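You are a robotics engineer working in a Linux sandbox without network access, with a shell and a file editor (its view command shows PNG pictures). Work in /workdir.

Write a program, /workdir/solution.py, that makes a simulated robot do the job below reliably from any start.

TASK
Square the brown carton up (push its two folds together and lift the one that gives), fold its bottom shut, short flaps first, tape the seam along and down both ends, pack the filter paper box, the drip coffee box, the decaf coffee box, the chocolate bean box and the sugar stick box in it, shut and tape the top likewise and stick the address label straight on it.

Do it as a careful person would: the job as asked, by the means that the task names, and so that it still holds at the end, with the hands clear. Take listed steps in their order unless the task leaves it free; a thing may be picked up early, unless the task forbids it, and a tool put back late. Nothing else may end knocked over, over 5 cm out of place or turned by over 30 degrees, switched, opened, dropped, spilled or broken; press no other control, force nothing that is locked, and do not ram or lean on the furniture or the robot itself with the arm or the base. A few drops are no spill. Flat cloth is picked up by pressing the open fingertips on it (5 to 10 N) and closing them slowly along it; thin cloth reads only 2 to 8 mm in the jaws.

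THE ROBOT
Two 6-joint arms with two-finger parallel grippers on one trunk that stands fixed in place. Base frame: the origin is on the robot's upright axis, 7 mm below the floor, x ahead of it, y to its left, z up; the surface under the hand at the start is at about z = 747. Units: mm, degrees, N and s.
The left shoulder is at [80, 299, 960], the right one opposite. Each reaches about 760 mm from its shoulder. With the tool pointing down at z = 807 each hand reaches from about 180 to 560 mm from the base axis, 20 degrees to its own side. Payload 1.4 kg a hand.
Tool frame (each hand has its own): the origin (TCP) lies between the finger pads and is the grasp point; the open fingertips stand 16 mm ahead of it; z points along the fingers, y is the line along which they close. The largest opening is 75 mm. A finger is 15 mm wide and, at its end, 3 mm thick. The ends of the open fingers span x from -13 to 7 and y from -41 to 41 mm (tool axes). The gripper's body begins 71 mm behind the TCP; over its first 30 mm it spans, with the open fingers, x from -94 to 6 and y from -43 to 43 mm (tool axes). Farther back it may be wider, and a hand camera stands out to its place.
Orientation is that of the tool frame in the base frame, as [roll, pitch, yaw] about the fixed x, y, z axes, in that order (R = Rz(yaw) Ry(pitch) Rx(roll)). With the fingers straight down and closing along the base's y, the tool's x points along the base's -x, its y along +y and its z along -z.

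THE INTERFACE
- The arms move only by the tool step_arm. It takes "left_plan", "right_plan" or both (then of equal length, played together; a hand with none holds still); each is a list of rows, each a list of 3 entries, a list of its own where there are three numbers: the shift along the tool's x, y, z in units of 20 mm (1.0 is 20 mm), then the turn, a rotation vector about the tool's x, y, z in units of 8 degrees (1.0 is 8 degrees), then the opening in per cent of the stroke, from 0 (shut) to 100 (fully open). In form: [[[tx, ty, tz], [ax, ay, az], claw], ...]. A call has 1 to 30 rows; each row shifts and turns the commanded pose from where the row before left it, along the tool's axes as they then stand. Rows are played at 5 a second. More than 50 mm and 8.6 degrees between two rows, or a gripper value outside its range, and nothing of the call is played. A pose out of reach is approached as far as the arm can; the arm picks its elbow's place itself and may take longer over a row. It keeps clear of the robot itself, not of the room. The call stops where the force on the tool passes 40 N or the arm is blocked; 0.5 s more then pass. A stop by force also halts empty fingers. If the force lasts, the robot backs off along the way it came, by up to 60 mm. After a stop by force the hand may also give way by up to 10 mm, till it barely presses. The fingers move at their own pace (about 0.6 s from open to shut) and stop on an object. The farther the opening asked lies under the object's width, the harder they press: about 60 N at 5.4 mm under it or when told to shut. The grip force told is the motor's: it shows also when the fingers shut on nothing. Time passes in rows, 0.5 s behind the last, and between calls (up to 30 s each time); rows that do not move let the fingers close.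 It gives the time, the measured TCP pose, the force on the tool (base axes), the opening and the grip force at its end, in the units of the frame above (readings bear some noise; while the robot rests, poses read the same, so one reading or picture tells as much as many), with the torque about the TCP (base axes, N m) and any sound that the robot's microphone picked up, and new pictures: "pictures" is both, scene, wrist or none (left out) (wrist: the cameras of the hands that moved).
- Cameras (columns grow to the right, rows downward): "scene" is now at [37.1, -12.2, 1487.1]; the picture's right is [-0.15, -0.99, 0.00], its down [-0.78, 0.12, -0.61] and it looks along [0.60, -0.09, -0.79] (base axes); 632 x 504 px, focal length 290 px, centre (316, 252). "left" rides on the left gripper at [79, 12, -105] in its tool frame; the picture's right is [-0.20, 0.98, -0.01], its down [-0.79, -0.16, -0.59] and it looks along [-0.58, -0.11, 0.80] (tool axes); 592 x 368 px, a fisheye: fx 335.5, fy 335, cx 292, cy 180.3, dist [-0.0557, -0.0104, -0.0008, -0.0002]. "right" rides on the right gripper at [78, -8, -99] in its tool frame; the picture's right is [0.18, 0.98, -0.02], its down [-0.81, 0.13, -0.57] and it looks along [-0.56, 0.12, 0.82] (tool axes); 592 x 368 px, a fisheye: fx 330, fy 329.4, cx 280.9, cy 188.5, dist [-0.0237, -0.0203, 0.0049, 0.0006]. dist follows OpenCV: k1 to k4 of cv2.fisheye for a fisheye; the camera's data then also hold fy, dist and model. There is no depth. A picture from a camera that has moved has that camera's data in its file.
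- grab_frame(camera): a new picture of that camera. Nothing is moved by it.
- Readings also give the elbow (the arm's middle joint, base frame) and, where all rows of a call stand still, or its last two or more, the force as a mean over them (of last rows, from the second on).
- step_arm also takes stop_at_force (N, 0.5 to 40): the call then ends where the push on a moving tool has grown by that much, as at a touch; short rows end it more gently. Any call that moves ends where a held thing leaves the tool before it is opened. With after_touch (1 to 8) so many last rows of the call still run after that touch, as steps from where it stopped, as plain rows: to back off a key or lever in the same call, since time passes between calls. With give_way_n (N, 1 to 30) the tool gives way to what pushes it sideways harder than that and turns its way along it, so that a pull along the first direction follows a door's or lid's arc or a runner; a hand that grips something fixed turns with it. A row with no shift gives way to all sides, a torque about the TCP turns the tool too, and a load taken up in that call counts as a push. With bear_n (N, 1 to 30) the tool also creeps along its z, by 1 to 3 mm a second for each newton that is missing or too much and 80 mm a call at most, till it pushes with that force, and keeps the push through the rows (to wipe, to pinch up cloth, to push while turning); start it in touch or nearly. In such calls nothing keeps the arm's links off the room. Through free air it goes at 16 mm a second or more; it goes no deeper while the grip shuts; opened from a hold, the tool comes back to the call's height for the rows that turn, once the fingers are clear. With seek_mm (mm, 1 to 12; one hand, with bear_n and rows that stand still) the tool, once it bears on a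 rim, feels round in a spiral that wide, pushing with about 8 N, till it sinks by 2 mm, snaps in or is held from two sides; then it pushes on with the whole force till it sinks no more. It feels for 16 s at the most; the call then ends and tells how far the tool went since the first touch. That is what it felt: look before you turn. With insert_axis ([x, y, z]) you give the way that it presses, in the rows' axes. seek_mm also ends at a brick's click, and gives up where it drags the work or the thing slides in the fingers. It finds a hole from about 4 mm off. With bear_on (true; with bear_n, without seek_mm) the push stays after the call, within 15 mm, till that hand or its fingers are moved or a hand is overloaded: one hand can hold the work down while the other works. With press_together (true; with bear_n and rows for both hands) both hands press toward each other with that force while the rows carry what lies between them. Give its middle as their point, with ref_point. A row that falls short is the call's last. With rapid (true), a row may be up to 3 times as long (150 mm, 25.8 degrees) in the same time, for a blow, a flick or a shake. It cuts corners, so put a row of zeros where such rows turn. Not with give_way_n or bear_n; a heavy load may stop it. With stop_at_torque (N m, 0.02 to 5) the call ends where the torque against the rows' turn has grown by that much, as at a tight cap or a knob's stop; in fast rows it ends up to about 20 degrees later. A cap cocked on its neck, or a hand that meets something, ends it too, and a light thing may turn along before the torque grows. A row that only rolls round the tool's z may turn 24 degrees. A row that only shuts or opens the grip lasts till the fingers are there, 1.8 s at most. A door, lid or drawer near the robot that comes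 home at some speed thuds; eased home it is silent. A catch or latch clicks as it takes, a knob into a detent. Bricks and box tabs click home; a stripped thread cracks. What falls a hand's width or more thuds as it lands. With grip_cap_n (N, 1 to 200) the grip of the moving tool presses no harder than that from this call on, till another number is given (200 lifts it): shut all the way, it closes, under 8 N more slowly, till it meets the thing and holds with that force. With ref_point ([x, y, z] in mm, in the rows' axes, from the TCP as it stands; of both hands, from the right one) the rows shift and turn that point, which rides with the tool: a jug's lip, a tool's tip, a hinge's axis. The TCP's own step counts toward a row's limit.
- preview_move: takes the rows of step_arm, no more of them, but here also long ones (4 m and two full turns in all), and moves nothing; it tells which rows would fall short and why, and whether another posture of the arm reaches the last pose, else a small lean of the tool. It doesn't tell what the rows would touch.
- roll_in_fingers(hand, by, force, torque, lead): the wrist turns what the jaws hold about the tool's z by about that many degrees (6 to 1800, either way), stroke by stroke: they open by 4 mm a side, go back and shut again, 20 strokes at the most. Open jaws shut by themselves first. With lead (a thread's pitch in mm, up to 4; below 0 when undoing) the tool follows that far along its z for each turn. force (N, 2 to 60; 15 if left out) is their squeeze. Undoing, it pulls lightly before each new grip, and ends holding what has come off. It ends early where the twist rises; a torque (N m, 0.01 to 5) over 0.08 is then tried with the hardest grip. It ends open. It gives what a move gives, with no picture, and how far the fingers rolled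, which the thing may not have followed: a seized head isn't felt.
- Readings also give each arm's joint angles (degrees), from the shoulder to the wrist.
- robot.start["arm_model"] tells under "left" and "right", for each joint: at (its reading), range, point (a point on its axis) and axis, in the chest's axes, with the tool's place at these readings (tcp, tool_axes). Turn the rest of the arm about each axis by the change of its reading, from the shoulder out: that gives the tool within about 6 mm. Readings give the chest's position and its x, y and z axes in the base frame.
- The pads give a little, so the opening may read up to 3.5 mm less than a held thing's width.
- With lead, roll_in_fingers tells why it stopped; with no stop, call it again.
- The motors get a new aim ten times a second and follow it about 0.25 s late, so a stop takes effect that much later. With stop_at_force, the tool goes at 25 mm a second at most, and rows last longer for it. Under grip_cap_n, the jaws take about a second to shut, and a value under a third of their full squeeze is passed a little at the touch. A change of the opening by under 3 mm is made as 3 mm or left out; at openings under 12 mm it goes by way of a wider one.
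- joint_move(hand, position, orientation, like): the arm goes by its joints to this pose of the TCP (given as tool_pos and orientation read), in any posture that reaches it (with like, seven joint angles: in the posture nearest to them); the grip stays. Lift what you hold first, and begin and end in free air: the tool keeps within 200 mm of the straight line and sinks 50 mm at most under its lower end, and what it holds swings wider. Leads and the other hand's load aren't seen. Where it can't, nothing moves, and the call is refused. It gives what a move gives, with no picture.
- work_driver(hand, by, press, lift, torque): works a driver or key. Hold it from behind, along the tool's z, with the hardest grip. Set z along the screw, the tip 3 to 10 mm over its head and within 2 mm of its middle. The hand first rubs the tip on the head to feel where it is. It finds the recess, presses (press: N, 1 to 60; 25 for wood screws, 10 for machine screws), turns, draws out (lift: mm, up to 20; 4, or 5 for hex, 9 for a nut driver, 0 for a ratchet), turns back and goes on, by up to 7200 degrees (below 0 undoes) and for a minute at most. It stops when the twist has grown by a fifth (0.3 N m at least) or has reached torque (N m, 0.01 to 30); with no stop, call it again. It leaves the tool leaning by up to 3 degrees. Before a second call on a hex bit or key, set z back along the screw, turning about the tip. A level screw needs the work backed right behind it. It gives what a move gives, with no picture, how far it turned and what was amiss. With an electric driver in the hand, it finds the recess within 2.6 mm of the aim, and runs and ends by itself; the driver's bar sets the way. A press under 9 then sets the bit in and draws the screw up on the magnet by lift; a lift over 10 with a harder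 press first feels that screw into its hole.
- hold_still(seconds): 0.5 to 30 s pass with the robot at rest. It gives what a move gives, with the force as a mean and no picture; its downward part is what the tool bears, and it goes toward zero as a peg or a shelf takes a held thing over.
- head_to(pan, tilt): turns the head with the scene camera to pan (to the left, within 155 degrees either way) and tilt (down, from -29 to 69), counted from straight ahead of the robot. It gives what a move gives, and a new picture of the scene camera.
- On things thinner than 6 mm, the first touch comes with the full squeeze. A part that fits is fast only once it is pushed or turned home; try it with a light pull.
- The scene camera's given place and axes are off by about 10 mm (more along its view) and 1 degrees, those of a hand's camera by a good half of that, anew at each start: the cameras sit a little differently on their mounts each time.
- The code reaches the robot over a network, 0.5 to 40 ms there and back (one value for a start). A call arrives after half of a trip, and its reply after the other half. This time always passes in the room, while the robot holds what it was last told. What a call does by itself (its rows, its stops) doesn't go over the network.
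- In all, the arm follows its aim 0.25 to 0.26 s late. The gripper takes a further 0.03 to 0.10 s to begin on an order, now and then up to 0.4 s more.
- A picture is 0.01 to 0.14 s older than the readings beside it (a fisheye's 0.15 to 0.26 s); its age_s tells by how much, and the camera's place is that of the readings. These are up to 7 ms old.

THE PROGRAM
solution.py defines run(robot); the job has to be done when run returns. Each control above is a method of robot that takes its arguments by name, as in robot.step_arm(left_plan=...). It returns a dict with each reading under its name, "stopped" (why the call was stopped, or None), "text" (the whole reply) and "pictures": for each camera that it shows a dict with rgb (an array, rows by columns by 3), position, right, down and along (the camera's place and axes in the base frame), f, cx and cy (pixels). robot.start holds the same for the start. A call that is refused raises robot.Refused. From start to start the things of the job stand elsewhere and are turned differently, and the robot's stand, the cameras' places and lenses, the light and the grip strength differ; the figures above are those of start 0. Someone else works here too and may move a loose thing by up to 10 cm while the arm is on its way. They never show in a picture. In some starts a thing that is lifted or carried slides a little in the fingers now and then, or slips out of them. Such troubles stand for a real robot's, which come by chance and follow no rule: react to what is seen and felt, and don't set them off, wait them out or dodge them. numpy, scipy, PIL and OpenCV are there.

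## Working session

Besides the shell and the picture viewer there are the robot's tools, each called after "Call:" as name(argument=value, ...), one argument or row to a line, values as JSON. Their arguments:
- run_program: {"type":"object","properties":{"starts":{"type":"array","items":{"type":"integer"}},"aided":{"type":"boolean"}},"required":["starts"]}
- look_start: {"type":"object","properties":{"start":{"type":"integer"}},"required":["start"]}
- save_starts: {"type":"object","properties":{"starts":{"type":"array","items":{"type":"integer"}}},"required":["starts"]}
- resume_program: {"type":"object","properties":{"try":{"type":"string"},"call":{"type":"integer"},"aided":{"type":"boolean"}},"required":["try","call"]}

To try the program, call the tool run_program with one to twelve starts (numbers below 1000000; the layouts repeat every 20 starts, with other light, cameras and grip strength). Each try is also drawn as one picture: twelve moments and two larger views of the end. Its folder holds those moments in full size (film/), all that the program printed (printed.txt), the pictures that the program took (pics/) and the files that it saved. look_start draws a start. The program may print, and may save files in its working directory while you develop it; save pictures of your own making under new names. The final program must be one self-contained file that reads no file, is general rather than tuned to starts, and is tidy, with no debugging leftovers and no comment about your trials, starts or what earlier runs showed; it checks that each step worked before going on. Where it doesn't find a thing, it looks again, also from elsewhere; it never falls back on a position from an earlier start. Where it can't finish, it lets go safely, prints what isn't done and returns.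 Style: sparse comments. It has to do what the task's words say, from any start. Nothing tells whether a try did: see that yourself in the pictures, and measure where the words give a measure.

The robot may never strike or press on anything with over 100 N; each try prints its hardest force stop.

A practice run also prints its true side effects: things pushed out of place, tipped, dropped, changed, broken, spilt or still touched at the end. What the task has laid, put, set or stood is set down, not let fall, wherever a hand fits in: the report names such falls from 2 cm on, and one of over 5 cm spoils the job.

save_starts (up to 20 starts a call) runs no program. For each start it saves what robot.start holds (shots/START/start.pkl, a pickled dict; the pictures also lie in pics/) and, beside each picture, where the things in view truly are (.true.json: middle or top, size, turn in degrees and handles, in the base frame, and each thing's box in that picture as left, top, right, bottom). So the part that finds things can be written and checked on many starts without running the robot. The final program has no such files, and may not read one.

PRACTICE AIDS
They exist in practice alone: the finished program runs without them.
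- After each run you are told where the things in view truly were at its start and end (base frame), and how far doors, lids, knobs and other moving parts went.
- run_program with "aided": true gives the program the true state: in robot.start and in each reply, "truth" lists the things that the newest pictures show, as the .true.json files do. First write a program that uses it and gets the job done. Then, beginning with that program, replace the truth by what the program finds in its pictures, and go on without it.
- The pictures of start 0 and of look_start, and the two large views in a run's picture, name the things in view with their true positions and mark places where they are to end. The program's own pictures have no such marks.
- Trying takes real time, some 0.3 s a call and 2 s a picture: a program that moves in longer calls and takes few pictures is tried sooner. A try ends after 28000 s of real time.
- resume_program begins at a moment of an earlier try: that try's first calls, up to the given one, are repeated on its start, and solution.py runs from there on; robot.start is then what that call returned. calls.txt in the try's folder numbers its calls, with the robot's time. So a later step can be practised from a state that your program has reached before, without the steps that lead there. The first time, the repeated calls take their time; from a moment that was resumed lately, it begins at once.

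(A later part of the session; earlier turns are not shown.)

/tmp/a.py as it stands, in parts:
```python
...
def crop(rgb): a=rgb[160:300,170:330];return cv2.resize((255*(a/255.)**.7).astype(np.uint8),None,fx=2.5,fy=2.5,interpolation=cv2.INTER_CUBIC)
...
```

```bash
cd /workdir && sed -n '/^class Roller/,$p' src/tape.py
```

```text
class Roller:
    """Leads the tape gun's roller over the carton; s runs along the seam from its middle, z up from the lid."""

    def __init__(self, cell, grip):
        self.cell, self.grip, self.seam = cell, grip, cell.carton.rim @ pose((0, 0, 0), rz(-90))
        self.nose = apply(inv(grip), ROLLER)
        self.drag, self.found, self.twist = np.zeros((3, 3))
        self.lag = self.aside = self.skew = 0.0

    def point(self, s, z, lean):
        """The wrist sags under the gun without reading so, which draws a low roller toward the robot."""
        return vec(s, self.aside + 7 * math.cos(math.radians(lean)), z)

    def tool(self, s, z, lean):
        R = rotv(self.twist) @ rz(np.interp(lean, (40, 60), (0, self.skew))) @ ry(lean) @ axes((0, 1, 0), x=-UP)
        return self.seam @ pose(self.point(s, z, lean), R) @ pose(-ROLLER) @ self.grip

    def goal(self, s, z, lean, push):
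        return Goal(self.tool(s, z, lean), push=self.seam[:3, :3] @ push, at=self.nose)

    def lead(self, s, z, lean, press=(0, 0, 0), within=4):
        """Presses as asked, wherever the board proves to be; the other ways it adds pull till the roller is there."""
        free, T = np.equal(press, 0), self.tool(s, z, lean)
        self.drag[self.drag * press < 0], self.found[free] = 0, 0
        J = jacobian("left", solve_arm("left", T)[0])
        J = self.seam[:3, :3].T @ (J[:3] + np.cross(J[3:].T, T[:3, :3] @ self.nose / 1000).T)
        give, ways = np.linalg.eigh((1000 * J / np.degrees(STIFFNESS) @ J.T)[np.ix_(free, free)])
        for _ in range(6):
            aim = self.point(s, z, lean) + self.found
            self.drag[~free], self.drag[free] = np.clip(self.drag[~free], -2, 2), ways @ np.clip(self.drag[free] @ ways, -4, 4)
            self.cell.move({"left": self.goal(aim[0], aim[2], lean, press + self.drag)}, speed=40, dwell=1)
            error = aim - apply(inv(self.seam) @ self.cell.at("left"), self.nose)
            note('>', round(s), round(z), *-error.round().astype(int), 'd', *self.drag.round(1), 'f', round(self.found.sum()), 'p', round(np.sum(press), 1), 'r', self.cell.heard.count('rip'))
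            self.found[~free] -= error[~free]
            if np.abs(self.found).max() > 24:
                break
            if np.abs(error[free]).max() >= within:
                self.drag[free] += ways @ np.clip(0.8 * error[free] @ ways / (give + 1.5), -1.2, 1.2)
            elif np.abs(error[~free]).sum() < 3:
                return
        if np.abs(error).max() > within + 8 or np.abs(self.found).max() > 24:
            raise Trouble("the tape gun's roller has lost its way on the carton")

    def lay(self, stops, press, back=3, first=0, last=3):
        """Rolls along these stops till the tape is heard to run, with no snap on the stretches from first to last.

        Half way down a wall the strip from the carton's other end may begin, and a snap there is no fault."""
        heard, stops, press = self.cell.heard, np.array(stops, float), vec(*press)
        way = unit(stops[1, :2] - stops[0, :2])
        for share, aside, twist in ((1, 0, 0), (1.2, 6, -2.5), (1.4, -12, 2.5), (1.5, 6, -2.5)):
            if aside:
                self.aside, self.twist = self.aside + aside, twist * vec(way[0], 0, way[1])
                if min(solve_arm("left", self.tool(*stop))[1] for stop in stops) < 2:
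                    continue
                stops[0, :2] -= back * way
                self.lead(*(stops[0, :2] - 6 * unit(press)[::2]), stops[0, 2], within=7)
            marks = [len(heard)]
            for stop in stops:
                self.lead(*stop, share * press, 6 if abs(stop[0]) > 80 else 10)
                marks.append(len(heard))
            if heard[marks[0]:].count("rip") >= 2 and "snap" not in heard[marks[first]:marks[last]]:
                self.twist = np.zeros(3)
                return
            first = max(first, 1)
        raise Trouble("the tape does not take on the carton")


def steadying_hold(cell, roller):
    """The gun's lean and skew at the last wall, and where the right fingertips can bear on the lid across the left arm."""
    end, balls, options = LONG / 2 + ROLLER_RADIUS, np.vstack([hand_balls(22), moved(inv(roller.grip), GUN_BALLS)]), []

    def stance(lean, skew):
        roller.skew = skew
        goals = [roller.goal(end + ds, z, lean, (f, 0, 0)) for ds, z, f in ((-21, 14, 0), (5, 14, 0), (0, -14, -5), (3, -52, -5))]
        return min(ease("left", g.T, balls, cell.solids("carton", "gun")) for g in goals), skew, goals

    for lean in range(60, 86, 5):
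        value, skew, goals = best_of((stance(lean, skew) for skew in (0, -2, -4, -6)), lambda found: found[0], 15)
        if value > 8:
            real = [arm_balls("left", solve_arm("left", g.T)[0], balls[24:], whole=True) for g in goals]
            told = [cell.told_balls("left", g) for g in goals]
            options.append(((lean, skew), 3 * value, Solids([], np.vstack(real)), Solids([], np.vstack(told))))
    if not options:
        raise Trouble("the left arm cannot tape the carton where it stands")
    rim, fist = cell.carton.rim, hand_balls(0)
    lid = Solids([Block(raised(rim, -50), (WIDE, LONG, 100))])

    def plan(v):
        return options[min(int(v[0]), len(options) - 1)], rim @ tip((v[1], v[2], 0), slant(*v[3:]))

    def score(v):
        (_, value, real, told), T = plan(v)
        q, margin = solve_arm("right", T)
        if margin < 0:
            return margin - 100
        return min(value, 10 * margin, 10 * lid.room(moved(T, fist[16:])),
                   real.room(arm_balls("right", q, fist, whole=True)) + 15,
                   *(told.room(cell.told_balls("right", Goal(T, push=-f * UP))) for f in (0, STEADY)))

    seeds = [(i + 0.5, -28, -28, 45, tilt, 15) for i in range(len(options)) for tilt in (25, 32, 40)]
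    value, v = search(score, (0, -60, -80, -40, 0, -180), (len(options), 60, 90, 140, 70, 180), 50, 1200, seeds)
    note('steady', round(value), '%d%d' % plan(v)[0][0], v)
    if value < 28:
        raise Trouble("the arms cannot tape the carton where it stands")
    return (*plan(v)[0][0], plan(v)[1])


def hold_lid(cell, y, z, width, force=0):
    return Goal(cell.carton.rim @ tip((1 + force / 2.5, y, z), rz(-11) @ ry(-2) @ axes(rx(50) @ -UP, x=(0, -1, 0))), width, -force * UP)


def start_tape(cell, roller):
    """Lays the tape up the first wall and onto the lid, while the right hand holds the flaps shut."""
    end, top = LONG / 2 + ROLLER_RADIUS, ROLLER_RADIUS
    cell.travel("left", roller.tool(-end - 35, -52, 5), speed=120)
    cell.travel("right", hold_lid(cell, -40, 70, 70).T, 70)
    confirm_carton(cell)
    cell.move({"right": [hold_lid(cell, -40, *a) for a in ((40, 70), (25, 62, 8), (15, 55, 11), (3, 48, 18))]},
              speed=30, dwell=3)
    show(cell, 'held')
    shut = gap(cell.at("right"), cell.aim("right"))[0] < 24
    cell.carton.flaps[cell.carton.turns // 2] = (90, 90) if shut else (60, 25)
    set_carton(cell, cell.carton)
    try:
        if not shut:
            raise Trouble("the long flaps do not go down under the hand")
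        for attempt in range(3):
            if attempt:
                roller.lead(-70, top + 12, 16, within=14)
                roller.lead(-end - 10, top + 10, 10, within=8)
            roller.lead(-end - 8, -52, 5)
            roller.lay([(-end, z, 5) for z in (-52, -33, -12)], (4.5, 0, 0), first=2)
            roller.lag = 0.6 * roller.found[0]
            cell.heard.clear()
            roller.lead(-end - 2, -5, 8, within=10)
            roller.lead(-end - 1, top + 8, 12, within=6)
            roller.lead(roller.lag - 88, top + 8, 16, within=14)
            roller.lay([(s, top, 16) for s in (roller.lag - 98, -72, -50)], -7.5 * UP)
            if cell.heard[0] != "snap":
                break
    except Trouble:
        z = apply(inv(roller.seam) @ cell.aim("left"), roller.nose)[2]
        cell.move({"left": [cell.aim("left"), roller.tool(-end - 30, z + 20, 10), roller.tool(-end - 100, z + 60, 10)]}, speed=60)
        raise
    finally:
        cell.move({"right": [hold_lid(cell, y, z, 48) for y, z in ((-40, 3), (-50, 15), (-110, 45))]}, speed=50)
    cell.rest("right")


def run_tape(cell):
    roller, end, top = Roller(cell, cell.gun_grip), LONG / 2 + ROLLER_RADIUS, ROLLER_RADIUS
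    lean, roller.skew, steady = steadying_hold(cell, roller)
    start_tape(cell, roller)
    roller.lay([(s, top, angle) for s, angle in ((-45, 20), (-15, 26), (20, 32))], -7.5 * UP, 15)
    roller.lay([(s, top, 36) for s in (35, 70, 101 + roller.lag)], -7.5 * UP, 15)
    roller.lead(97, top + 8, 40, within=10)
    roller.lead(102, top + 8, lean, within=8)
    cell.travel("right", raised(steady, 20), 0, speed=120)
    cell.move({"right": [steady, Goal(steady, push=-STEADY * UP)]}, speed=30, dwell=2)
    below = -15 - roller.lag / 2
    try:
        roller.lead(end + 7, top + 4, lean, within=6)
        roller.lead(end + 7, below, lean, within=4)
        roller.lay([(end, z, lean) for z in (below - 1, -37, -56)], (-4.5, 0, 0), 0, last=2)
        note(len(cell.heard)); show(cell, 'wall')
        roller.lead(end + 6, -48, lean, within=8)
    except Trouble:
        cell.go("left", roller.tool(end + 10, top + 4, lean), speed=40)
        raise
    finally:
        cell.move({"right": [steady, raised(steady, 20)]}, speed=50)
        cell.rest("right")
    cell.move({"left": [roller.tool(end + 30, -40, 45), roller.tool(end + 60, -35, 10), roller.tool(end + 110, 0, 10)]},
              speed=60)


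def seam_is_taped(cell):
    """Tape is much deeper in colour than the board beside it."""
    rim, view = see_carton(cell).rim, cell.look()
    lines = apply(rim, np.array([[(x, y, 0) for y in range(-96, 97, 6)] for x in (0, -50, 50)]))
    depth = view.sample(lines, np.abs(chroma(view)[0] - view.white[0]))
    return np.mean(depth[0] > 1.7 * np.median(depth[1:])) > 0.95
```

```bash
cd /workdir && cat > packed.py <<'E'
import sys,glob,numpy as np
from PIL import Image,ImageDraw
import colorsys,cv2
D=sorted(sum([glob.glob('runs/%s*'%a) for a in sys.argv[1:]],[]))
W,H=400,200;n=3
im=Image.new('RGB',(W*n,H*((len(D)+n-1)//n)))
num=lambda p:int(p.split('/')[-1].split('_')[0])
for i,d in enumerate(D):
    F=sorted(glob.glob(d+'/pics/*.png'),key=num)
    R=[k for k,f in enumerate(F) if 'right' in f]
    L=[k for k,f in enumerate(F) if 'left' in f]
    gaps=[(sum(a<l<b for l in L),a,b) for a,b in zip(R,R[1:]) if num(F[a])>300]
    _,a,b=max(gaps)
    k=max(l for l in L if l<b)
    f=F[k+2]
    a=Image.open(f).crop((60,170,400,340)).resize((W,H),Image.LANCZOS);ImageDraw.Draw(a).text((3,3),d[5:]+' %d'%num(f),fill='yellow');im.paste(a,(W*(i%n),H*(i//n)))
im.save('v/a.png')
E
python3 packed.py 109
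```

```text
(no output)
```

View /workdir/v/a.png

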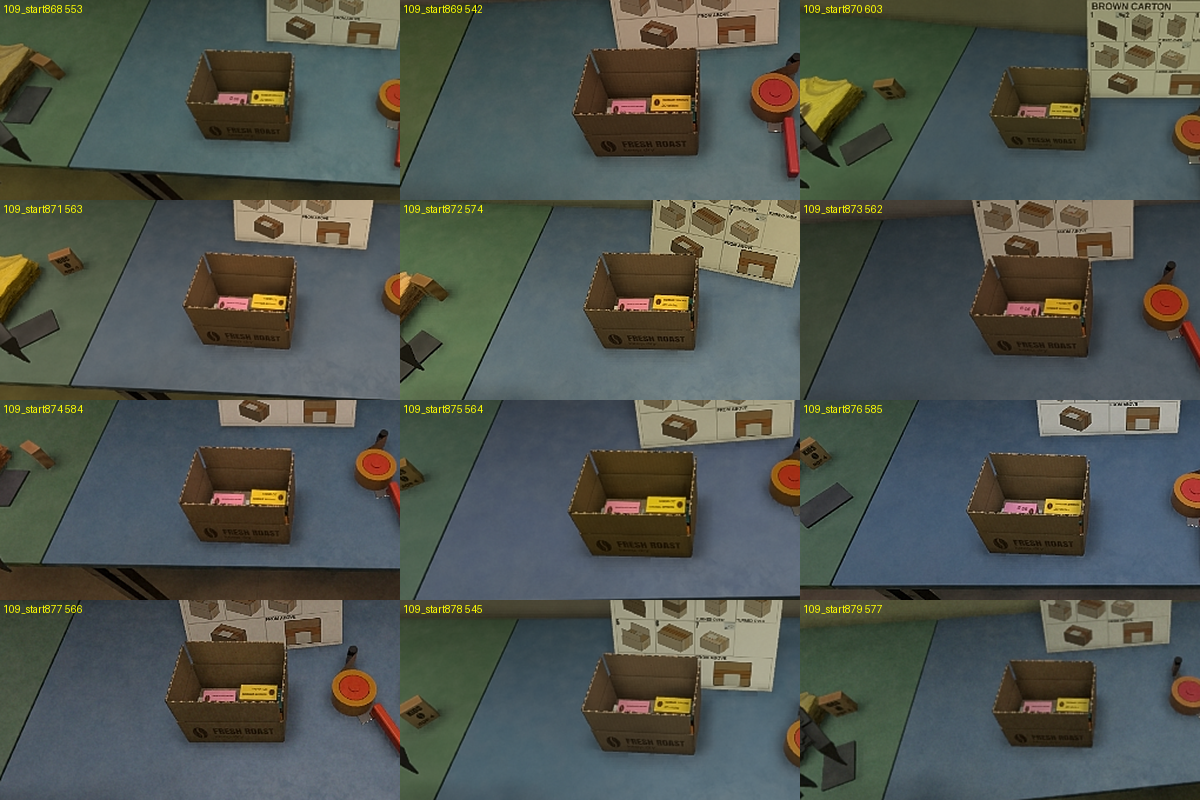

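```bash
cd /workdir; cat stands.py; python3 stands.py 1 | cut -c1-220 | head -50; cat runs/105_start861/printed.txt | head -20
```

```text
import glob,json,pickle,sys,collections,numpy as np
R=collections.defaultdict(list)
for d in glob.glob('shots/*'):
    s=int(d[6:]);K={t['name']:t for c in ('scene','left','right') for t in json.load(open(f'{d}/pics/000_{c}.true.json'))['things']}
    st=pickle.load(open(d+'/start.pkl','rb'));k=K.get('brown carton inside')
    if k is None: R[s%20].append((s,None,None,None));continue
    R[s%20].append((s,tuple(int(round(x,-1)) for x in k['top'][:2])+(round(k['yaw']),),round(k['top'][2]),np.round(st['right_tool_pos']).astype(int).tolist()))
for l in sorted(R):
    if len(sys.argv)>1 and str(l) not in sys.argv[1:]: continue
    g=collections.defaultdict(list)
    for s,p,z,r in sorted(R[l],key=lambda r:r[2] or 0): g[p].append(f'{s}:{z}' if len(sys.argv)>1 else str((z or 800)-800))
    print(l,' | '.join(f'{p} {" ".join(v)}' for p,v in g.items()))
1 (310, 100, -84) 541:810 481:810 121:810 441:812 181:813 41:813 141:813 561:814 21:814 381:815 401:818 361:818 1:818 | (290, -150, -129) 421:821 461:822 521:824 81:824 201:824 161:824 101:825 841:827 61:827 341:828 501:
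Trouble: an arm fell short of its goal.
Trouble: an arm fell short of its goal.
Trouble: an arm fell short of its goal.
Trouble: an arm fell short of its goal.
Trouble: an arm fell short of its goal.
Trouble: an arm fell short of its goal.
Trouble: an arm fell short of its goal.
Trouble: an arm fell short of its goal.
Trouble: an arm fell short of its goal.
Trouble: an arm fell short of its goal.
Trouble: an arm fell short of its goal.
Trouble: an arm fell short of its goal.
Trouble: an arm fell short of its goal.
Not done: look the table over, make room, square the carton, turn its bottom up, fold the bottom, tape the bottom, turn it top up, pack the boxes, fold the top, tape the top, stick the label on.
```

View /workdir/runs/105_start861/film.png

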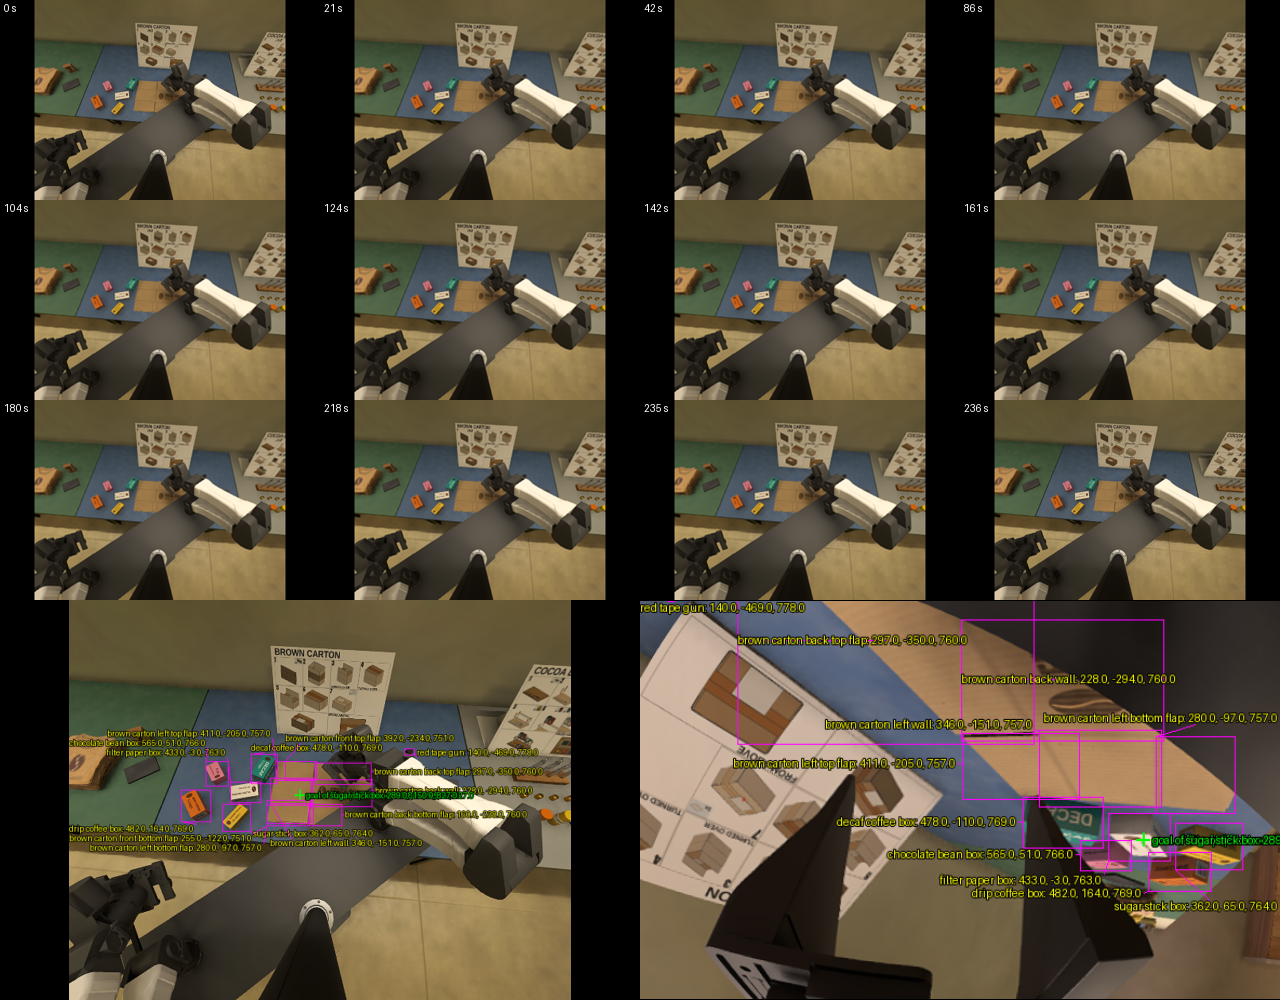

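```bash
cd /workdir && cmp solution.py old/solution_109.py && cmp solution.py runs/109_start879/solution.py && echo same; head -20 solution.py; grep -nE "open\(|pickle|truth|note\(|show\(|bstate|START|np\.load|imread|#" solution.py | head -30
```

```text
same
"""Squares up a flat carton, folds and tapes its bottom, packs five boxes, shuts and tapes its top and labels it.

Lengths are in mm, angles in degrees, forces in N; poses are 4 x 4 matrices in the base frame."""
import copy
import itertools
import math
import re

import cv2
import numpy as np
from scipy.linalg import block_diag
from scipy.optimize import minimize
from scipy.spatial import ConvexHull
from scipy.spatial.distance import cdist
from scipy.spatial.transform import Rotation

HANDS = ("left", "right")
UP = np.array([0.0, 0.0, 1.0])


73:# Filled in by the calibration: how each arm's foot and joints lie off their readings.
940:# How it can lie on the table: hub up, plate up, and three ways on edge.
981:# Hue, saturation and lightness ranges, in log chromaticity about the camera's white.
1004:        # A pale wall may pass for white here, but the robot's own grey plate is in view.
2215:# Across, along and above the table, in the carton: one at its left end, two side by side at its right, two on top.
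2217:# Where each had best wait on the table, so that there is room for all.
2608:# On the near flap and along the seam, as the instruction sheet shows.
```

Call:
run_program(
  starts=[880,881,882,883,884,885,886,887],
)

```text
start 880: the program ran to its end; ended at 1685 s after 841 calls; force stops 0; side effects: none; picture: runs/110_start880/film.png
truly, at the start (base frame, mm): brown carton middle [436.0, 54.0, 742.0], turned -94.0 degrees; filter paper box middle [618.0, 102.0, 754.0], turned 123.0 degrees; brown carton inside top [392.0, 57.0, 818.0], turned -94.0 degrees; drip coffee box middle [556.0, 224.0, 760.0], turned -10.0 degrees; decaf coffee box middle [620.0, 367.0, 760.0], turned 90.0 degrees; chocolate bean box middle [439.0, 298.0, 757.0], turned 178.0 degrees; sugar stick box middle [324.0, 360.0, 755.0], turned 8.0 degrees; address label middle [374.0, -428.0, 815.0], turned -94.0 degrees; brown carton back bottom flap middle [338.0, -90.0, 751.0], turned to 0.0 degrees (shut 90.0, open 0.0); brown carton front bottom flap middle [348.0, 60.0, 742.0], turned to 0.0 degrees (shut 90.0, open 0.0); brown carton left bottom flap middle [354.0, 95.0, 748.0], turned to 0.0 degrees (shut 90.0, open 0.0); brown carton back wall middle [427.0, -95.0, 751.0], turned to 178.0 degrees (shut 90.0, open 0.0); brown carton left wall middle [439.0, 89.0, 748.0], turned to 2.0 degrees (shut 90.0, open 0.0); brown carton back top flap middle [516.0, -101.0, 751.0], turned to 0.0 degrees (shut 90.0, open 0.0); brown carton left top flap middle [523.0, 84.0, 748.0], turned to 0.0 degrees (shut 90.0, open 0.0); brown carton front top flap middle [525.0, 49.0, 742.0], turned to 0.0 degrees (shut 90.0, open 0.0)
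truly, at the end (base frame, mm): address label middle [460.0, 101.0, 845.0], turned -3.0 degrees; label feeder middle [407.0, -430.0, 777.0], turned -94.0 degrees; slate coaster middle [440.0, 673.0, 744.0], turned 35.0 degrees; roast sample tin middle [350.0, -766.0, 771.0], turned -94.0 degrees; red tape gun middle [469.0, -278.0, 769.0], turned 9.0 degrees; brown carton left top flap middle [492.0, 180.0, 839.0], turned to 89.9 degrees (shut 90.0, open 0.0); riser knob middle [440.0, -768.0, 749.0], turned -94.0 degrees; roast sample tin middle [345.0, -841.0, 771.0], turned -94.0 degrees
truly, parts that move: brown carton back bottom flap turns from 90 (shut) to 0 (open) degrees: 0 at the start, -1.4 to 90.8 on the way, 90.1 at the end; brown carton front bottom flap turns from 90 (shut) to 0 (open) degrees: 0 at the start, -4.8 to 90.7 on the way, 90.1 at the end; brown carton left bottom flap turns from 90 (shut) to 0 (open) degrees: 0 at the start, -0.1 to 165.4 on the way, 89.9 at the end; brown carton back wall turns from 90 (shut) to 0 (open) degrees: 178 at the start, 45 to 178 on the way, 88.9 at the end; brown carton left wall turns from 90 (shut) to 0 (open) degrees: 2 at the start, 2 to 135 on the way, 91.1 at the end; brown carton back top flap turns from 90 (shut) to 0 (open) degrees: 0 at the start, -0.1 to 90.3 on the way, 90.2 at the end; brown carton left top flap turns from 90 (shut) to 0 (open) degrees: 0 at the start, 0 to 109.2 on the way, 89.9 at the end; brown carton front top flap turns from 90 (shut) to 0 (open) degrees: 0 at the start, -0.5 to 90.3 on the way, 90.2 at the end
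Trouble: stopped in row 10 (right hand): the arm was blocked; the commanded pose is now the measured one.
Trouble: the filter paper box is not where it was.
The carton is packed, taped and labelled.

start 881: the program ran to its end; ended at 319 s after 225 calls; force stops 0; side effects: none; picture: runs/110_start881/film.png
truly, at the start (base frame, mm): brown carton middle [323.0, -178.0, 749.0], turned -129.0 degrees; filter paper box middle [433.0, -3.0, 762.0], turned 66.0 degrees; brown carton inside top [289.0, -150.0, 826.0], turned -129.0 degrees; drip coffee box middle [482.0, 164.0, 768.0], turned -180.0 degrees; decaf coffee box middle [478.0, -110.0, 768.0], turned 122.0 degrees; chocolate bean box middle [565.0, 51.0, 765.0], turned -3.0 degrees; sugar stick box middle [362.0, 65.0, 763.0], turned -70.0 degrees; address label middle [-9.0, -533.0, 823.0], turned -129.0 degrees; brown carton back top flap middle [297.0, -350.0, 758.0], turned to 0.0 degrees (shut 90.0, open 0.0); brown carton back wall middle [228.0, -294.0, 758.0], turned to 178.0 degrees (shut 90.0, open 0.0); brown carton front top flap middle [392.0, -234.0, 749.0], turned to 0.0 degrees (shut 90.0, open 0.0); brown carton left top flap middle [411.0, -205.0, 756.0], turned to 0.0 degrees (shut 90.0, open 0.0); brown carton left wall middle [346.0, -151.0, 756.0], turned to 2.0 degrees (shut 90.0, open 0.0); brown carton back bottom flap middle [160.0, -238.0, 758.0], turned to 0.0 degrees (shut 90.0, open 0.0); brown carton front bottom flap middle [255.0, -122.0, 749.0], turned to 0.0 degrees (shut 90.0, open 0.0); brown carton left bottom flap middle [280.0, -97.0, 756.0], turned to 0.0 degrees (shut 90.0, open 0.0)
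truly, at the end (base frame, mm): brown carton middle [323.0, -178.0, 749.0], turned -129.0 degrees; filter paper box middle [433.0, -3.0, 762.0], turned 66.0 degrees; brown carton inside top [289.0, -150.0, 826.0], turned -129.0 degrees; drip coffee box middle [482.0, 164.0, 768.0], turned -180.0 degrees; decaf coffee box middle [478.0, -110.0, 768.0], turned 122.0 degrees; chocolate bean box middle [565.0, 51.0, 765.0], turned -3.0 degrees; sugar stick box middle [362.0, 65.0, 763.0], turned -70.0 degrees; address label middle [-9.0, -533.0, 823.0], turned -129.0 degrees; red tape gun middle [140.0, -469.0, 777.0], turned -41.0 degrees; brown carton back top flap middle [297.0, -350.0, 758.0], turned to 0.0 degrees (shut 90.0, open 0.0); label feeder middle [17.0, -554.0, 785.0], turned -129.0 degrees; brown carton back wall middle [228.0, -294.0, 758.0], turned to 178.0 degrees (shut 90.0, open 0.0); brown carton back bottom flap middle [160.0, -238.0, 758.0], turned to 0.0 degrees (shut 90.0, open 0.0); carton leaflet middle [553.0, -463.0, 880.0], turned -129.0 degrees; brown carton front top flap middle [392.0, -234.0, 749.0], turned to 0.0 degrees (shut 90.0, open 0.0); brown carton left top flap middle [411.0, -205.0, 756.0], turned to 0.0 degrees (shut 90.0, open 0.0)
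truly, parts that move: brown carton back top flap turns from 90 (shut) to 0 (open) degrees: 0 at the start, 0 to 0 on the way, 0 at the end; brown carton back wall turns from 90 (shut) to 0 (open) degrees: 178 at the start, 178 to 178 on the way, 178 at the end; brown carton front top flap turns from 90 (shut) to 0 (open) degrees: 0 at the start, 0 to 0 on the way, 0 at the end; brown carton left top flap turns from 90 (shut) to 0 (open) degrees: 0 at the start, 0 to 0 on the way, 0 at the end; brown carton left wall turns from 90 (shut) to 0 (open) degrees: 2 at the start, 2 to 2 on the way, 2 at the end; brown carton back bottom flap turns from 90 (shut) to 0 (open) degrees: 0 at the start, 0 to 0 on the way, 0 at the end; brown carton front bottom flap turns from 90 (shut) to 0 (open) degrees: 0 at the start, 0 to 0 on the way, 0 at the end; brown carton left bottom flap turns from 90 (shut) to 0 (open) degrees: 0 at the start, 0 to 0 on the way, 0 at the end
Trouble: the tape gun is nowhere to be seen.
Trouble: the tape gun is nowhere to be seen.
Trouble: the tape gun is nowhere to be seen.
Trouble: the tape gun is nowhere to be seen.
Trouble: the tape gun is nowhere to be seen.
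Trouble: the tape gun is nowhere to be seen.
Trouble: the tape gun is nowhere to be seen.
Trouble: the tape gun is nowhere to be seen.
Trouble: the tape gun is nowhere to be seen.
Not done: make room, square the carton, turn its bottom up, fold the bottom, tape the bottom, turn it top up, pack the boxes, fold the top, tape the top, stick the label on.

start 882: the program ran to its end; ended at 1781 s after 895 calls; force stops 0; side effects: none; picture: runs/110_start882/film.png
truly, at the start (base frame, mm): brown carton middle [474.0, 68.0, 742.0], turned -86.0 degrees; filter paper box middle [576.0, 374.0, 754.0], turned -96.0 degrees; brown carton inside top [429.0, 66.0, 819.0], turned -86.0 degrees; drip coffee box middle [399.0, 393.0, 760.0], turned 10.0 degrees; decaf coffee box middle [638.0, 207.0, 760.0], turned 67.0 degrees; chocolate bean box middle [309.0, 209.0, 757.0], turned 112.0 degrees; sugar stick box middle [455.0, 256.0, 755.0], turned 112.0 degrees; address label middle [471.0, -418.0, 815.0], turned -86.0 degrees; brown carton back bottom flap middle [394.0, -87.0, 751.0], turned to 0.0 degrees (shut 90.0, open 0.0); brown carton front bottom flap middle [385.0, 63.0, 742.0], turned to 0.0 degrees (shut 90.0, open 0.0); brown carton left bottom flap middle [387.0, 98.0, 749.0], turned to 0.0 degrees (shut 90.0, open 0.0); brown carton back wall middle [483.0, -81.0, 751.0], turned to 178.0 degrees (shut 90.0, open 0.0); brown carton left wall middle [471.0, 103.0, 749.0], turned to 2.0 degrees (shut 90.0, open 0.0); brown carton back top flap middle [571.0, -76.0, 751.0], turned to 0.0 degrees (shut 90.0, open 0.0); slate coaster middle [391.0, 739.0, 744.0], turned -12.0 degrees; brown carton front top flap middle [562.0,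 74.0, 742.0], turned to 0.0 degrees (shut 90.0, open 0.0)
truly, at the end (base frame, mm): address label middle [460.0, 100.0, 845.0], turned -2.0 degrees; label feeder middle [504.0, -416.0, 778.0], turned -86.0 degrees; slate coaster middle [391.0, 739.0, 744.0], turned -12.0 degrees; roast sample tin middle [489.0, -756.0, 771.0], turned -86.0 degrees
truly, parts that move: brown carton back bottom flap turns from 90 (shut) to 0 (open) degrees: 0 at the start, -1.8 to 90.6 on the way, 90.1 at the end; brown carton front bottom flap turns from 90 (shut) to 0 (open) degrees: 0 at the start, -1.6 to 90.6 on the way, 90.1 at the end; brown carton left bottom flap turns from 90 (shut) to 0 (open) degrees: 0 at the start, 0 to 168 on the way, 89.9 at the end; brown carton back wall turns from 90 (shut) to 0 (open) degrees: 178 at the start, 45 to 178 on the way, 88.9 at the end; brown carton left wall turns from 90 (shut) to 0 (open) degrees: 2 at the start, 2 to 135 on the way, 91.1 at the end; brown carton back top flap turns from 90 (shut) to 0 (open) degrees: 0 at the start, -0.3 to 90.3 on the way, 90.3 at the end; brown carton front top flap turns from 90 (shut) to 0 (open) degrees: 0 at the start, -0.6 to 90.3 on the way, 90.2 at the end; brown carton left top flap turns from 90 (shut) to 0 (open) degrees: 0 at the start, 0 to 111.4 on the way, 90 at the end
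Trouble: the tape gun is not where it was.
Trouble: the tape gun is not seen in the right hand.
Trouble: the tape gun is not where it was.
Trouble: stopped in row 1 (left hand): the held thing left the tool; the commanded pose is now the measured one.
Trouble: stopped in row 12 (left hand): the held thing left the tool; the commanded pose is now the measured one.
Trouble: the tape gun is not where it was.
Trouble: stopped in row 6 (right hand): the held thing left the tool; the commanded pose is now the measured one.
The carton is packed, taped and labelled.

start 883: the program ran to its end; ended at 1556 s after 764 calls; force stops 0; side effects: none; picture: runs/110_start883/film.png
truly, at the start (base frame, mm): filter paper box middle [717.0, 393.0, 758.0], turned -115.0 degrees; brown carton inside top [426.0, 255.0, 823.0], turned -113.0 degrees; drip coffee box middle [608.0, 492.0, 764.0], turned 43.0 degrees; decaf coffee box middle [312.0, 315.0, 764.0], turned -85.0 degrees; chocolate bean box middle [344.0, 473.0, 761.0], turned 62.0 degrees; sugar stick box middle [660.0, 115.0, 759.0], turned 47.0 degrees; address label middle [539.0, -366.0, 819.0], turned -76.0 degrees; brown carton left bottom flap middle [403.0, 303.0, 753.0], turned to 0.0 degrees (shut 90.0, open 0.0); brown carton front bottom flap middle [386.0, 272.0, 746.0], turned to 0.0 degrees (shut 90.0, open 0.0); brown carton left wall middle [481.0, 269.0, 753.0], turned to 2.0 degrees (shut 90.0, open 0.0); red tape gun middle [467.0, -182.0, 773.0], turned -4.0 degrees; label feeder middle [571.0, -358.0, 782.0], turned -76.0 degrees; brown carton back bottom flap middle [326.0, 135.0, 755.0], turned to 0.0 degrees (shut 90.0, open 0.0); brown carton left top flap middle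 [559.0, 236.0, 753.0], turned to 0.0 degrees (shut 90.0, open 0.0); brown carton right bottom flap middle [316.0, 101.0, 749.0], turned to -0.0 degrees (shut 90.0, open 0.0); brown carton front top flap middle [549.0, 202.0, 746.0], turned to 0.0 degrees (shut 90.0, open 0.0)
truly, at the end (base frame, mm): address label middle [462.0, 98.0, 849.0], turned -3.0 degrees; roast sample tin middle [475.0, -684.0, 775.0], turned -87.0 degrees; label feeder middle [571.0, -358.0, 782.0], turned -76.0 degrees; roast sample tin middle [479.0, -759.0, 775.0], turned -87.0 degrees
truly, parts that move: brown carton left bottom flap turns from 90 (shut) to 0 (open) degrees: 0 at the start, 0 to 167 on the way, 90 at the end; brown carton front bottom flap turns from 90 (shut) to 0 (open) degrees: 0 at the start, -3.4 to 90.6 on the way, 90.1 at the end; brown carton left wall turns from 90 (shut) to 0 (open) degrees: 2 at the start, 2 to 130.3 on the way, 92.4 at the end; brown carton back bottom flap turns from 90 (shut) to 0 (open) degrees: 0 at the start, 0 to 90.6 on the way, 90.1 at the end; brown carton left top flap turns from 90 (shut) to 0 (open) degrees: 0 at the start, 0 to 110 on the way, 90 at the end; brown carton right bottom flap turns from 90 (shut) to 0 (open) degrees: -0 at the start, -0 to 168.6 on the way, 89.8 at the end; brown carton front top flap turns from 90 (shut) to 0 (open) degrees: 0 at the start, -0.2 to 90.3 on the way, 90.2 at the end; brown carton back wall turns from 90 (shut) to 0 (open) degrees: 178 at the start, 49.7 to 178 on the way, 88.9 at the end
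The carton is packed, taped and labelled.

start 884: the program ran to its end; ended at 1530 s after 776 calls; force stops 0; side effects: none; picture: runs/110_start884/film.png
truly, at the start (base frame, mm): brown carton middle [342.0, 140.0, 742.0], turned -76.0 degrees; filter paper box middle [582.0, 485.0, 754.0], turned -145.0 degrees; brown carton inside top [298.0, 130.0, 819.0], turned -76.0 degrees; drip coffee box middle [590.0, 333.0, 760.0], turned 47.0 degrees; decaf coffee box middle [332.0, 370.0, 760.0], turned 13.0 degrees; chocolate bean box middle [457.0, 396.0, 757.0], turned -18.0 degrees; sugar stick box middle [462.0, 328.0, 755.0], turned 176.0 degrees; address label middle [307.0, -377.0, 815.0], turned -80.0 degrees; brown carton back bottom flap middle [291.0, -27.0, 751.0], turned to 0.0 degrees (shut 90.0, open 0.0); brown carton back wall middle [378.0, -5.0, 751.0], turned to 178.0 degrees (shut 90.0, open 0.0); brown carton front bottom flap middle [255.0, 119.0, 742.0], turned to 0.0 degrees (shut 90.0, open 0.0); brown carton left bottom flap middle [251.0, 154.0, 748.0], turned to 0.0 degrees (shut 90.0, open 0.0); brown carton left wall middle [333.0, 174.0, 748.0], turned to 2.0 degrees (shut 90.0, open 0.0); brown carton back top flap middle [464.0, 16.0, 751.0], turned to 0.0 degrees (shut 90.0, open 0.0); brown carton front top flap middle [428.0, 162.0, 742.0], turned to 0.0 degrees (shut 90.0, open 0.0); brown carton left top flap middle [416.0, 195.0, 748.0], turned to 0.0 degrees (shut 90.0, open 0.0)
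truly, at the end (base frame, mm): address label middle [460.0, 100.0, 845.0], turned -4.0 degrees; label feeder middle [339.0, -372.0, 778.0], turned -80.0 degrees; roast sample tin middle [418.0, -685.0, 771.0], turned -89.0 degrees; roast sample tin middle [419.0, -760.0, 771.0], turned -89.0 degrees; slate coaster middle [412.0, 759.0, 744.0], turned -38.0 degrees; riser knob middle [507.0, -679.0, 749.0], turned -89.0 degrees; brown carton left top flap middle [492.0, 178.0, 839.0], turned to 89.9 degrees (shut 90.0, open 0.0)
truly, parts that move: brown carton back bottom flap turns from 90 (shut) to 0 (open) degrees: 0 at the start, -1.4 to 90.7 on the way, 90.1 at the end; brown carton back wall turns from 90 (shut) to 0 (open) degrees: 178 at the start, 45 to 178 on the way, 88.9 at the end; brown carton front bottom flap turns from 90 (shut) to 0 (open) degrees: 0 at the start, -4.5 to 90.6 on the way, 90.1 at the end; brown carton left bottom flap turns from 90 (shut) to 0 (open) degrees: 0 at the start, 0 to 165.4 on the way, 90 at the end; brown carton left wall turns from 90 (shut) to 0 (open) degrees: 2 at the start, 2 to 135 on the way, 91.1 at the end; brown carton back top flap turns from 90 (shut) to 0 (open) degrees: 0 at the start, 0 to 90.3 on the way, 90.3 at the end; brown carton front top flap turns from 90 (shut) to 0 (open) degrees: 0 at the start, -0.2 to 90.3 on the way, 90.2 at the end; brown carton left top flap turns from 90 (shut) to 0 (open) degrees: 0 at the start, 0 to 109.5 on the way, 89.9 at the end
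Trouble: the decaf coffee box is not where it was.
The carton is packed, taped and labelled.

start 885: the program ran to its end; ended at 1595 s after 812 calls; force stops 0; side effects: mo filters on the floor; picture: runs/110_start885/film.png
truly, at the start (base frame, mm): filter paper box middle [717.0, 216.0, 764.0], turned 69.0 degrees; brown carton inside top [405.0, 7.0, 828.0], turned -103.0 degrees; drip coffee box middle [381.0, 185.0, 770.0], turned -86.0 degrees; decaf coffee box middle [511.0, 231.0, 770.0], turned 34.0 degrees; chocolate bean box middle [672.0, 30.0, 767.0], turned 59.0 degrees; sugar stick box middle [629.0, -82.0, 765.0], turned 164.0 degrees; address label middle [453.0, -534.0, 825.0], turned -120.0 degrees; brown carton back bottom flap middle [329.0, -130.0, 761.0], turned to 0.0 degrees (shut 90.0, open 0.0); brown carton back wall middle [415.0, -149.0, 761.0], turned to 178.0 degrees (shut 90.0, open 0.0); brown carton left bottom flap middle [373.0, 50.0, 758.0], turned to 0.0 degrees (shut 90.0, open 0.0); brown carton front bottom flap middle [362.0, 16.0, 752.0], turned to 0.0 degrees (shut 90.0, open 0.0); brown carton left wall middle [456.0, 31.0, 758.0], turned to 2.0 degrees (shut 90.0, open 0.0); brown carton back top flap middle [502.0, -169.0, 761.0], turned to 0.0 degrees (shut 90.0, open 0.0); brown carton left top flap middle [539.0, 12.0, 758.0], turned to 0.0 degrees (shut 90.0, open 0.0); brown carton front top flap middle [535.0, -23.0, 752.0], turned to 0.0 degrees (shut 90.0, open 0.0); red tape gun middle [486.0, -361.0, 779.0], turned -12.0 degrees
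truly, at the end (base frame, mm): brown carton middle [538.0, 121.0, 802.0], turned -94.0 degrees; drip coffee box middle [602.0, 293.0, 770.0], turned -2.0 degrees; decaf coffee box middle [483.0, 441.0, 770.0], turned 0.0 degrees; chocolate bean box middle [379.0, 445.0, 767.0], turned -3.0 degrees; sugar stick box middle [612.0, 397.0, 765.0], turned -107.0 degrees; address label middle [453.0, -534.0, 825.0], turned -120.0 degrees; label feeder middle [481.0, -551.0, 787.0], turned -120.0 degrees; brown carton left top flap middle [469.0, 241.0, 887.0], turned to 0.1 degrees (shut 90.0, open 0.0); brown carton left wall middle [469.0, 241.0, 802.0], turned to 92.4 degrees (shut 90.0, open 0.0); brown carton back top flap middle [386.0, 137.0, 891.0], turned to 1.1 degrees (shut 90.0, open 0.0); red tape gun middle [495.0, -359.0, 779.0], turned -12.0 degrees; roast sample tin middle [328.0, -820.0, 781.0], turned -97.0 degrees; brown carton back wall middle [385.0, 137.0, 802.0], turned to 87.6 degrees (shut 90.0, open 0.0); brown carton left bottom flap middle [465.0, 203.0, 759.0], turned to 95.8 degrees (shut 90.0, open 0.0)
truly, parts that move: brown carton back bottom flap turns from 90 (shut) to 0 (open) degrees: 0 at the start, -1.4 to 90.8 on the way, 90.4 at the end; brown carton back wall turns from 90 (shut) to 0 (open) degrees: 178 at the start, 45 to 178 on the way, 87.6 at the end; brown carton left bottom flap turns from 90 (shut) to 0 (open) degrees: 0 at the start, 0 to 165.4 on the way, 95.8 at the end; brown carton front bottom flap turns from 90 (shut) to 0 (open) degrees: 0 at the start, -5 to 90.7 on the way, 90.5 at the end; brown carton left wall turns from 90 (shut) to 0 (open) degrees: 2 at the start, 2 to 109.3 on the way, 92.4 at the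 end; brown carton back top flap turns from 90 (shut) to 0 (open) degrees: 0 at the start, 0 to 1.4 on the way, 1.1 at the end; brown carton left top flap turns from 90 (shut) to 0 (open) degrees: 0 at the start, 0 to 0.1 on the way, 0.1 at the end; brown carton front top flap turns from 90 (shut) to 0 (open) degrees: 0 at the start, -0.5 to 1.7 on the way, -0.2 at the end
Trouble: the decaf coffee box is not where it was.
Trouble: the carton does not stay open.
Trouble: the filter paper box is nowhere to be seen.
Trouble: the filter paper box is nowhere to be seen.
Trouble: the filter paper box is nowhere to be seen.
Trouble: the left hand cannot reach [688. 213. 866.].
Trouble: the filter paper box is nowhere to be seen.
Trouble: the filter paper box is nowhere to be seen.
Trouble: the filter paper box is nowhere to be seen.
Trouble: the filter paper box does not lie so that it can be packed.
Trouble: the filter paper box is nowhere to be seen.
Not done: pack the boxes, fold the top, tape the top, stick the label on.

start 886: the program ran to its end; ended at 1603 s after 787 calls; force stops 0; side effects: none; picture: runs/110_start886/film.png
truly, at the start (base frame, mm): filter paper box middle [714.0, 453.0, 747.0], turned 68.0 degrees; brown carton inside top [423.0, 169.0, 812.0], turned -81.0 degrees; drip coffee box middle [353.0, 403.0, 753.0], turned 71.0 degrees; decaf coffee box middle [588.0, 429.0, 753.0], turned 80.0 degrees; chocolate bean box middle [659.0, 97.0, 750.0], turned -75.0 degrees; sugar stick box middle [469.0, 498.0, 748.0], turned -88.0 degrees; address label middle [425.0, -294.0, 808.0], turned -118.0 degrees; label feeder middle [455.0, -309.0, 771.0], turned -118.0 degrees; roast sample tin middle [429.0, -624.0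, 764.0], turned -91.0 degrees; red tape gun middle [499.0, -134.0, 762.0], turned -10.0 degrees; riser knob middle [519.0, -621.0, 742.0], turned -91.0 degrees; roast sample tin middle [428.0, -699.0, 764.0], turned -91.0 degrees; brown carton right bottom flap middle [410.0, -20.0, 738.0], turned to -0.0 degrees (shut 90.0, open 0.0); riser post middle [604.0, -629.0, 795.0], turned -91.0 degrees; riser knob middle [518.0, -674.0, 742.0], turned -91.0 degrees; brown carton back bottom flap middle [401.0, 14.0, 744.0], turned to 0.0 degrees (shut 90.0, open 0.0)
truly, at the end (base frame, mm): address label middle [461.0, 99.0, 838.0], turned -4.0 degrees; roast sample tin middle [429.0, -624.0, 764.0], turned -91.0 degrees; label feeder middle [455.0, -309.0, 771.0], turned -118.0 degrees; roast sample tin middle [428.0, -699.0, 764.0], turned -91.0 degrees; riser knob middle [519.0, -621.0, 742.0], turned -91.0 degrees; roast sample tin middle [427.0, -774.0, 764.0], turned -91.0 degrees; riser knob middle [518.0, -674.0, 742.0], turned -91.0 degrees
truly, parts that move: brown carton right bottom flap turns from 90 (shut) to 0 (open) degrees: -0 at the start, -0 to 169.4 on the way, 89.8 at the end; brown carton back bottom flap turns from 90 (shut) to 0 (open) degrees: 0 at the start, -1.4 to 90.6 on the way, 90.1 at the end; brown carton left bottom flap turns from 90 (shut) to 0 (open) degrees: 0 at the start, 0 to 166.3 on the way, 89.9 at the end; brown carton front bottom flap turns from 90 (shut) to 0 (open) degrees: 0 at the start, -4.4 to 90.6 on the way, 90.1 at the end; brown carton left wall turns from 90 (shut) to 0 (open) degrees: 2 at the start, 2 to 133.9 on the way, 92.3 at the end; brown carton left top flap turns from 90 (shut) to 0 (open) degrees: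 0 at the start, 0 to 111.3 on the way, 90 at the end; brown carton back wall turns from 90 (shut) to 0 (open) degrees: 178 at the start, 46.1 to 178 on the way, 88.9 at the end; brown carton front top flap turns from 90 (shut) to 0 (open) degrees: 0 at the start, -0.4 to 90.3 on the way, 90.2 at the end
Trouble: the chocolate bean box is not where it was.
The carton is packed, taped and labelled.

start 887: the program ran to its end; ended at 1570 s after 770 calls; force stops 0; side effects: none; picture: runs/110_start887/film.png
truly, at the start (base frame, mm): filter paper box middle [432.0, 443.0, 752.0], turned 11.0 degrees; brown carton inside top [394.0, 93.0, 817.0], turned -117.0 degrees; drip coffee box middle [262.0, 181.0, 758.0], turned 91.0 degrees; decaf coffee box middle [448.0, 300.0, 758.0], turned -42.0 degrees; chocolate bean box middle [318.0, 423.0, 755.0], turned -76.0 degrees; sugar stick box middle [617.0, 412.0, 753.0], turned -6.0 degrees; address label middle [315.0, -454.0, 814.0], turned -100.0 degrees; label feeder middle [348.0, -460.0, 776.0], turned -100.0 degrees; brown carton left bottom flap middle [374.0, 143.0, 747.0], turned to 0.0 degrees (shut 90.0, open 0.0); red tape gun middle [456.0, -293.0, 767.0], turned -24.0 degrees; brown carton front bottom flap middle [354.0, 114.0, 740.0], turned to 0.0 degrees (shut 90.0, open 0.0); brown carton left wall middle [449.0, 104.0, 747.0], turned to 2.0 degrees (shut 90.0, open 0.0); brown carton right top flap middle [424.0, -130.0, 743.0], turned to -0.0 degrees (shut 90.0, open 0.0); brown carton right wall middle [348.0, -92.0, 743.0], turned to 2.0 degrees (shut 90.0, open 0.0); brown carton back top flap middle [443.0, -101.0, 749.0], turned to 0.0 degrees (shut 90.0, open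 0.0); brown carton back bottom flap middle [286.0, -19.0, 749.0], turned to 0.0 degrees (shut 90.0, open 0.0)
truly, at the end (base frame, mm): address label middle [464.0, 102.0, 843.0], turned -3.0 degrees; label feeder middle [348.0, -460.0, 776.0], turned -100.0 degrees; slate coaster middle [383.0, 688.0, 742.0], turned 25.0 degrees; roast sample tin middle [379.0, -760.0, 769.0], turned -90.0 degrees; red tape gun middle [464.0, -291.0, 767.0], turned -21.0 degrees
truly, parts that move: brown carton left bottom flap turns from 90 (shut) to 0 (open) degrees: 0 at the start, 0 to 166 on the way, 90.1 at the end; brown carton front bottom flap turns from 90 (shut) to 0 (open) degrees: 0 at the start, -4.8 to 90.6 on the way, 90.1 at the end; brown carton left wall turns from 90 (shut) to 0 (open) degrees: 2 at the start, 2 to 109.3 on the way, 92.3 at the end; brown carton right top flap turns from 90 (shut) to 0 (open) degrees: -0 at the start, -0.5 to 105.9 on the way, 90 at the end; brown carton right wall turns from 90 (shut) to 0 (open) degrees: 2 at the start, 2 to 135 on the way, 91.2 at the end; brown carton back top flap turns from 90 (shut) to 0 (open) degrees: 0 at the start, -0.5 to 90.3 on the way, 90.3 at the end; brown carton back bottom flap turns from 90 (shut) to 0 (open) degrees: 0 at the start, -1.4 to 90.7 on the way, 90.1 at the end; brown carton back wall turns from 90 (shut) to 0 (open) degrees: 178 at the start, 45 to 178 on the way, 88.8 at the end
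Trouble: the decaf coffee box is not where it was.
The carton is packed, taped and labelled.
```

```bash
cd /workdir; ls runs/110_start885/pics | grep png | tr '\n' ' ' | sed 's/.png//g; s/scene/s/g; s/left/L/g; s/right/R/g'; cat pv.py
```

```text
000_L 000_R 000_s 004_s 005_s 006_s 007_s 008_s 009_s 011_L 014_L 016_L 018_L 021_L 023_L 026_L 028_L 030_L 033_L 035_L 039_R 042_R 044_R 046_R 049_R 051_R 054_R 056_R 058_R 061_R 063_R 066_s 067_s 068_s 069_s 070_s 071_s 077_L 090_s 096_L 099_s 100_s 101_s 102_s 103_s 109_L 121_s 127_L 139_s 143_s 151_s 152_s 158_L 163_s 166_L 178_s 183_L 188_s 193_L 204_s 206_L 209_s 210_s 211_s 212_s 214_L 217_s 219_L 224_s 245_s 248_s 249_s 250_s 251_s 252_s 254_L 257_s 259_L 264_s 271_s 272_s 274_L 279_s 304_s 307_s 310_s 323_s 326_s 329_s 339_s 342_s 353_s 354_s 357_s 368_s 371_s 396_s 399_s 411_s 412_s 414_R 425_L 426_s 436_R 437_s 442_s 500_R 501_s 511_L 512_s 525_s 526_s 527_s 530_s 543_s 546_s 558_s 559_s 560_s 561_s 562_s 563_s 564_s 566_L 570_R 572_R 574_L 578_L 591_s 592_s 593_s 594_s 595_s 596_s 597_s 599_L 603_R 605_R 607_L 612_s 613_s 614_s 615_s 616_s 617_s 618_s 619_s 621_L 625_R 629_R 631_R 633_L 638_L 651_s 652_s 653_s 654_s 655_s 657_L 660_s 661_s 663_L 667_R 669_R 672_s 673_s 674_s 675_s 676_s 677_s 679_L 682_s 683_s 685_L 689_R 691_R 694_s 695_s 696_s 697_s 698_s 699_s 701_L 704_s 705_s 707_L 711_R 713_R 716_s 717_s 718_s 719_s 720_s 721_s 723_L 726_s 727_s 729_L 733_R 735_R 738_s 739_s 740_s 741_s 742_s 743_s 745_L 748_s 749_s 751_L 755_R 757_R 760_s 761_s 762_s 763_s 764_s 765_s 767_L 770_s 771_s 773_L 777_R 779_R 782_s 783_s 784_s 785_s 786_s 787_s 789_L 792_s 793_s 795_L 799_R 801_R 804_s 805_s 806_s 807_s 808_s 809_s 811_L 814_s 815_s 817_L 821_R 823_R 825_L 830_s 831_s 832_s 833_s 834_s 835_s 837_L 840_s 841_s 843_L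 847_R 849_R import sys,glob
from PIL import Image,ImageDraw
import os;X=int(os.environ.get("X",110));d='runs/'+sys.argv[1];N=sys.argv[2:];W,H=444,276;n=3
im=Image.new('RGB',(W*min(n,len(N)),H*((len(N)+n-1)//n)))
for i,k in enumerate(N):
    f=glob.glob(f'{d}/pics/{k}_*.png' if k[0]!='f' else f'{d}/film/{k[1:]}_*.png')[0];a=Image.open(f).convert('RGB')
    if 'scene' in f: a=a.crop((X,170,X+296,354))
    a=a.resize((W,H),Image.LANCZOS);ImageDraw.Draw(a).text((3,3),f.split('/')[-1],fill='yellow');im.paste(a,(W*(i%n),H*(i//n)))
im.save('v/a.png')
```

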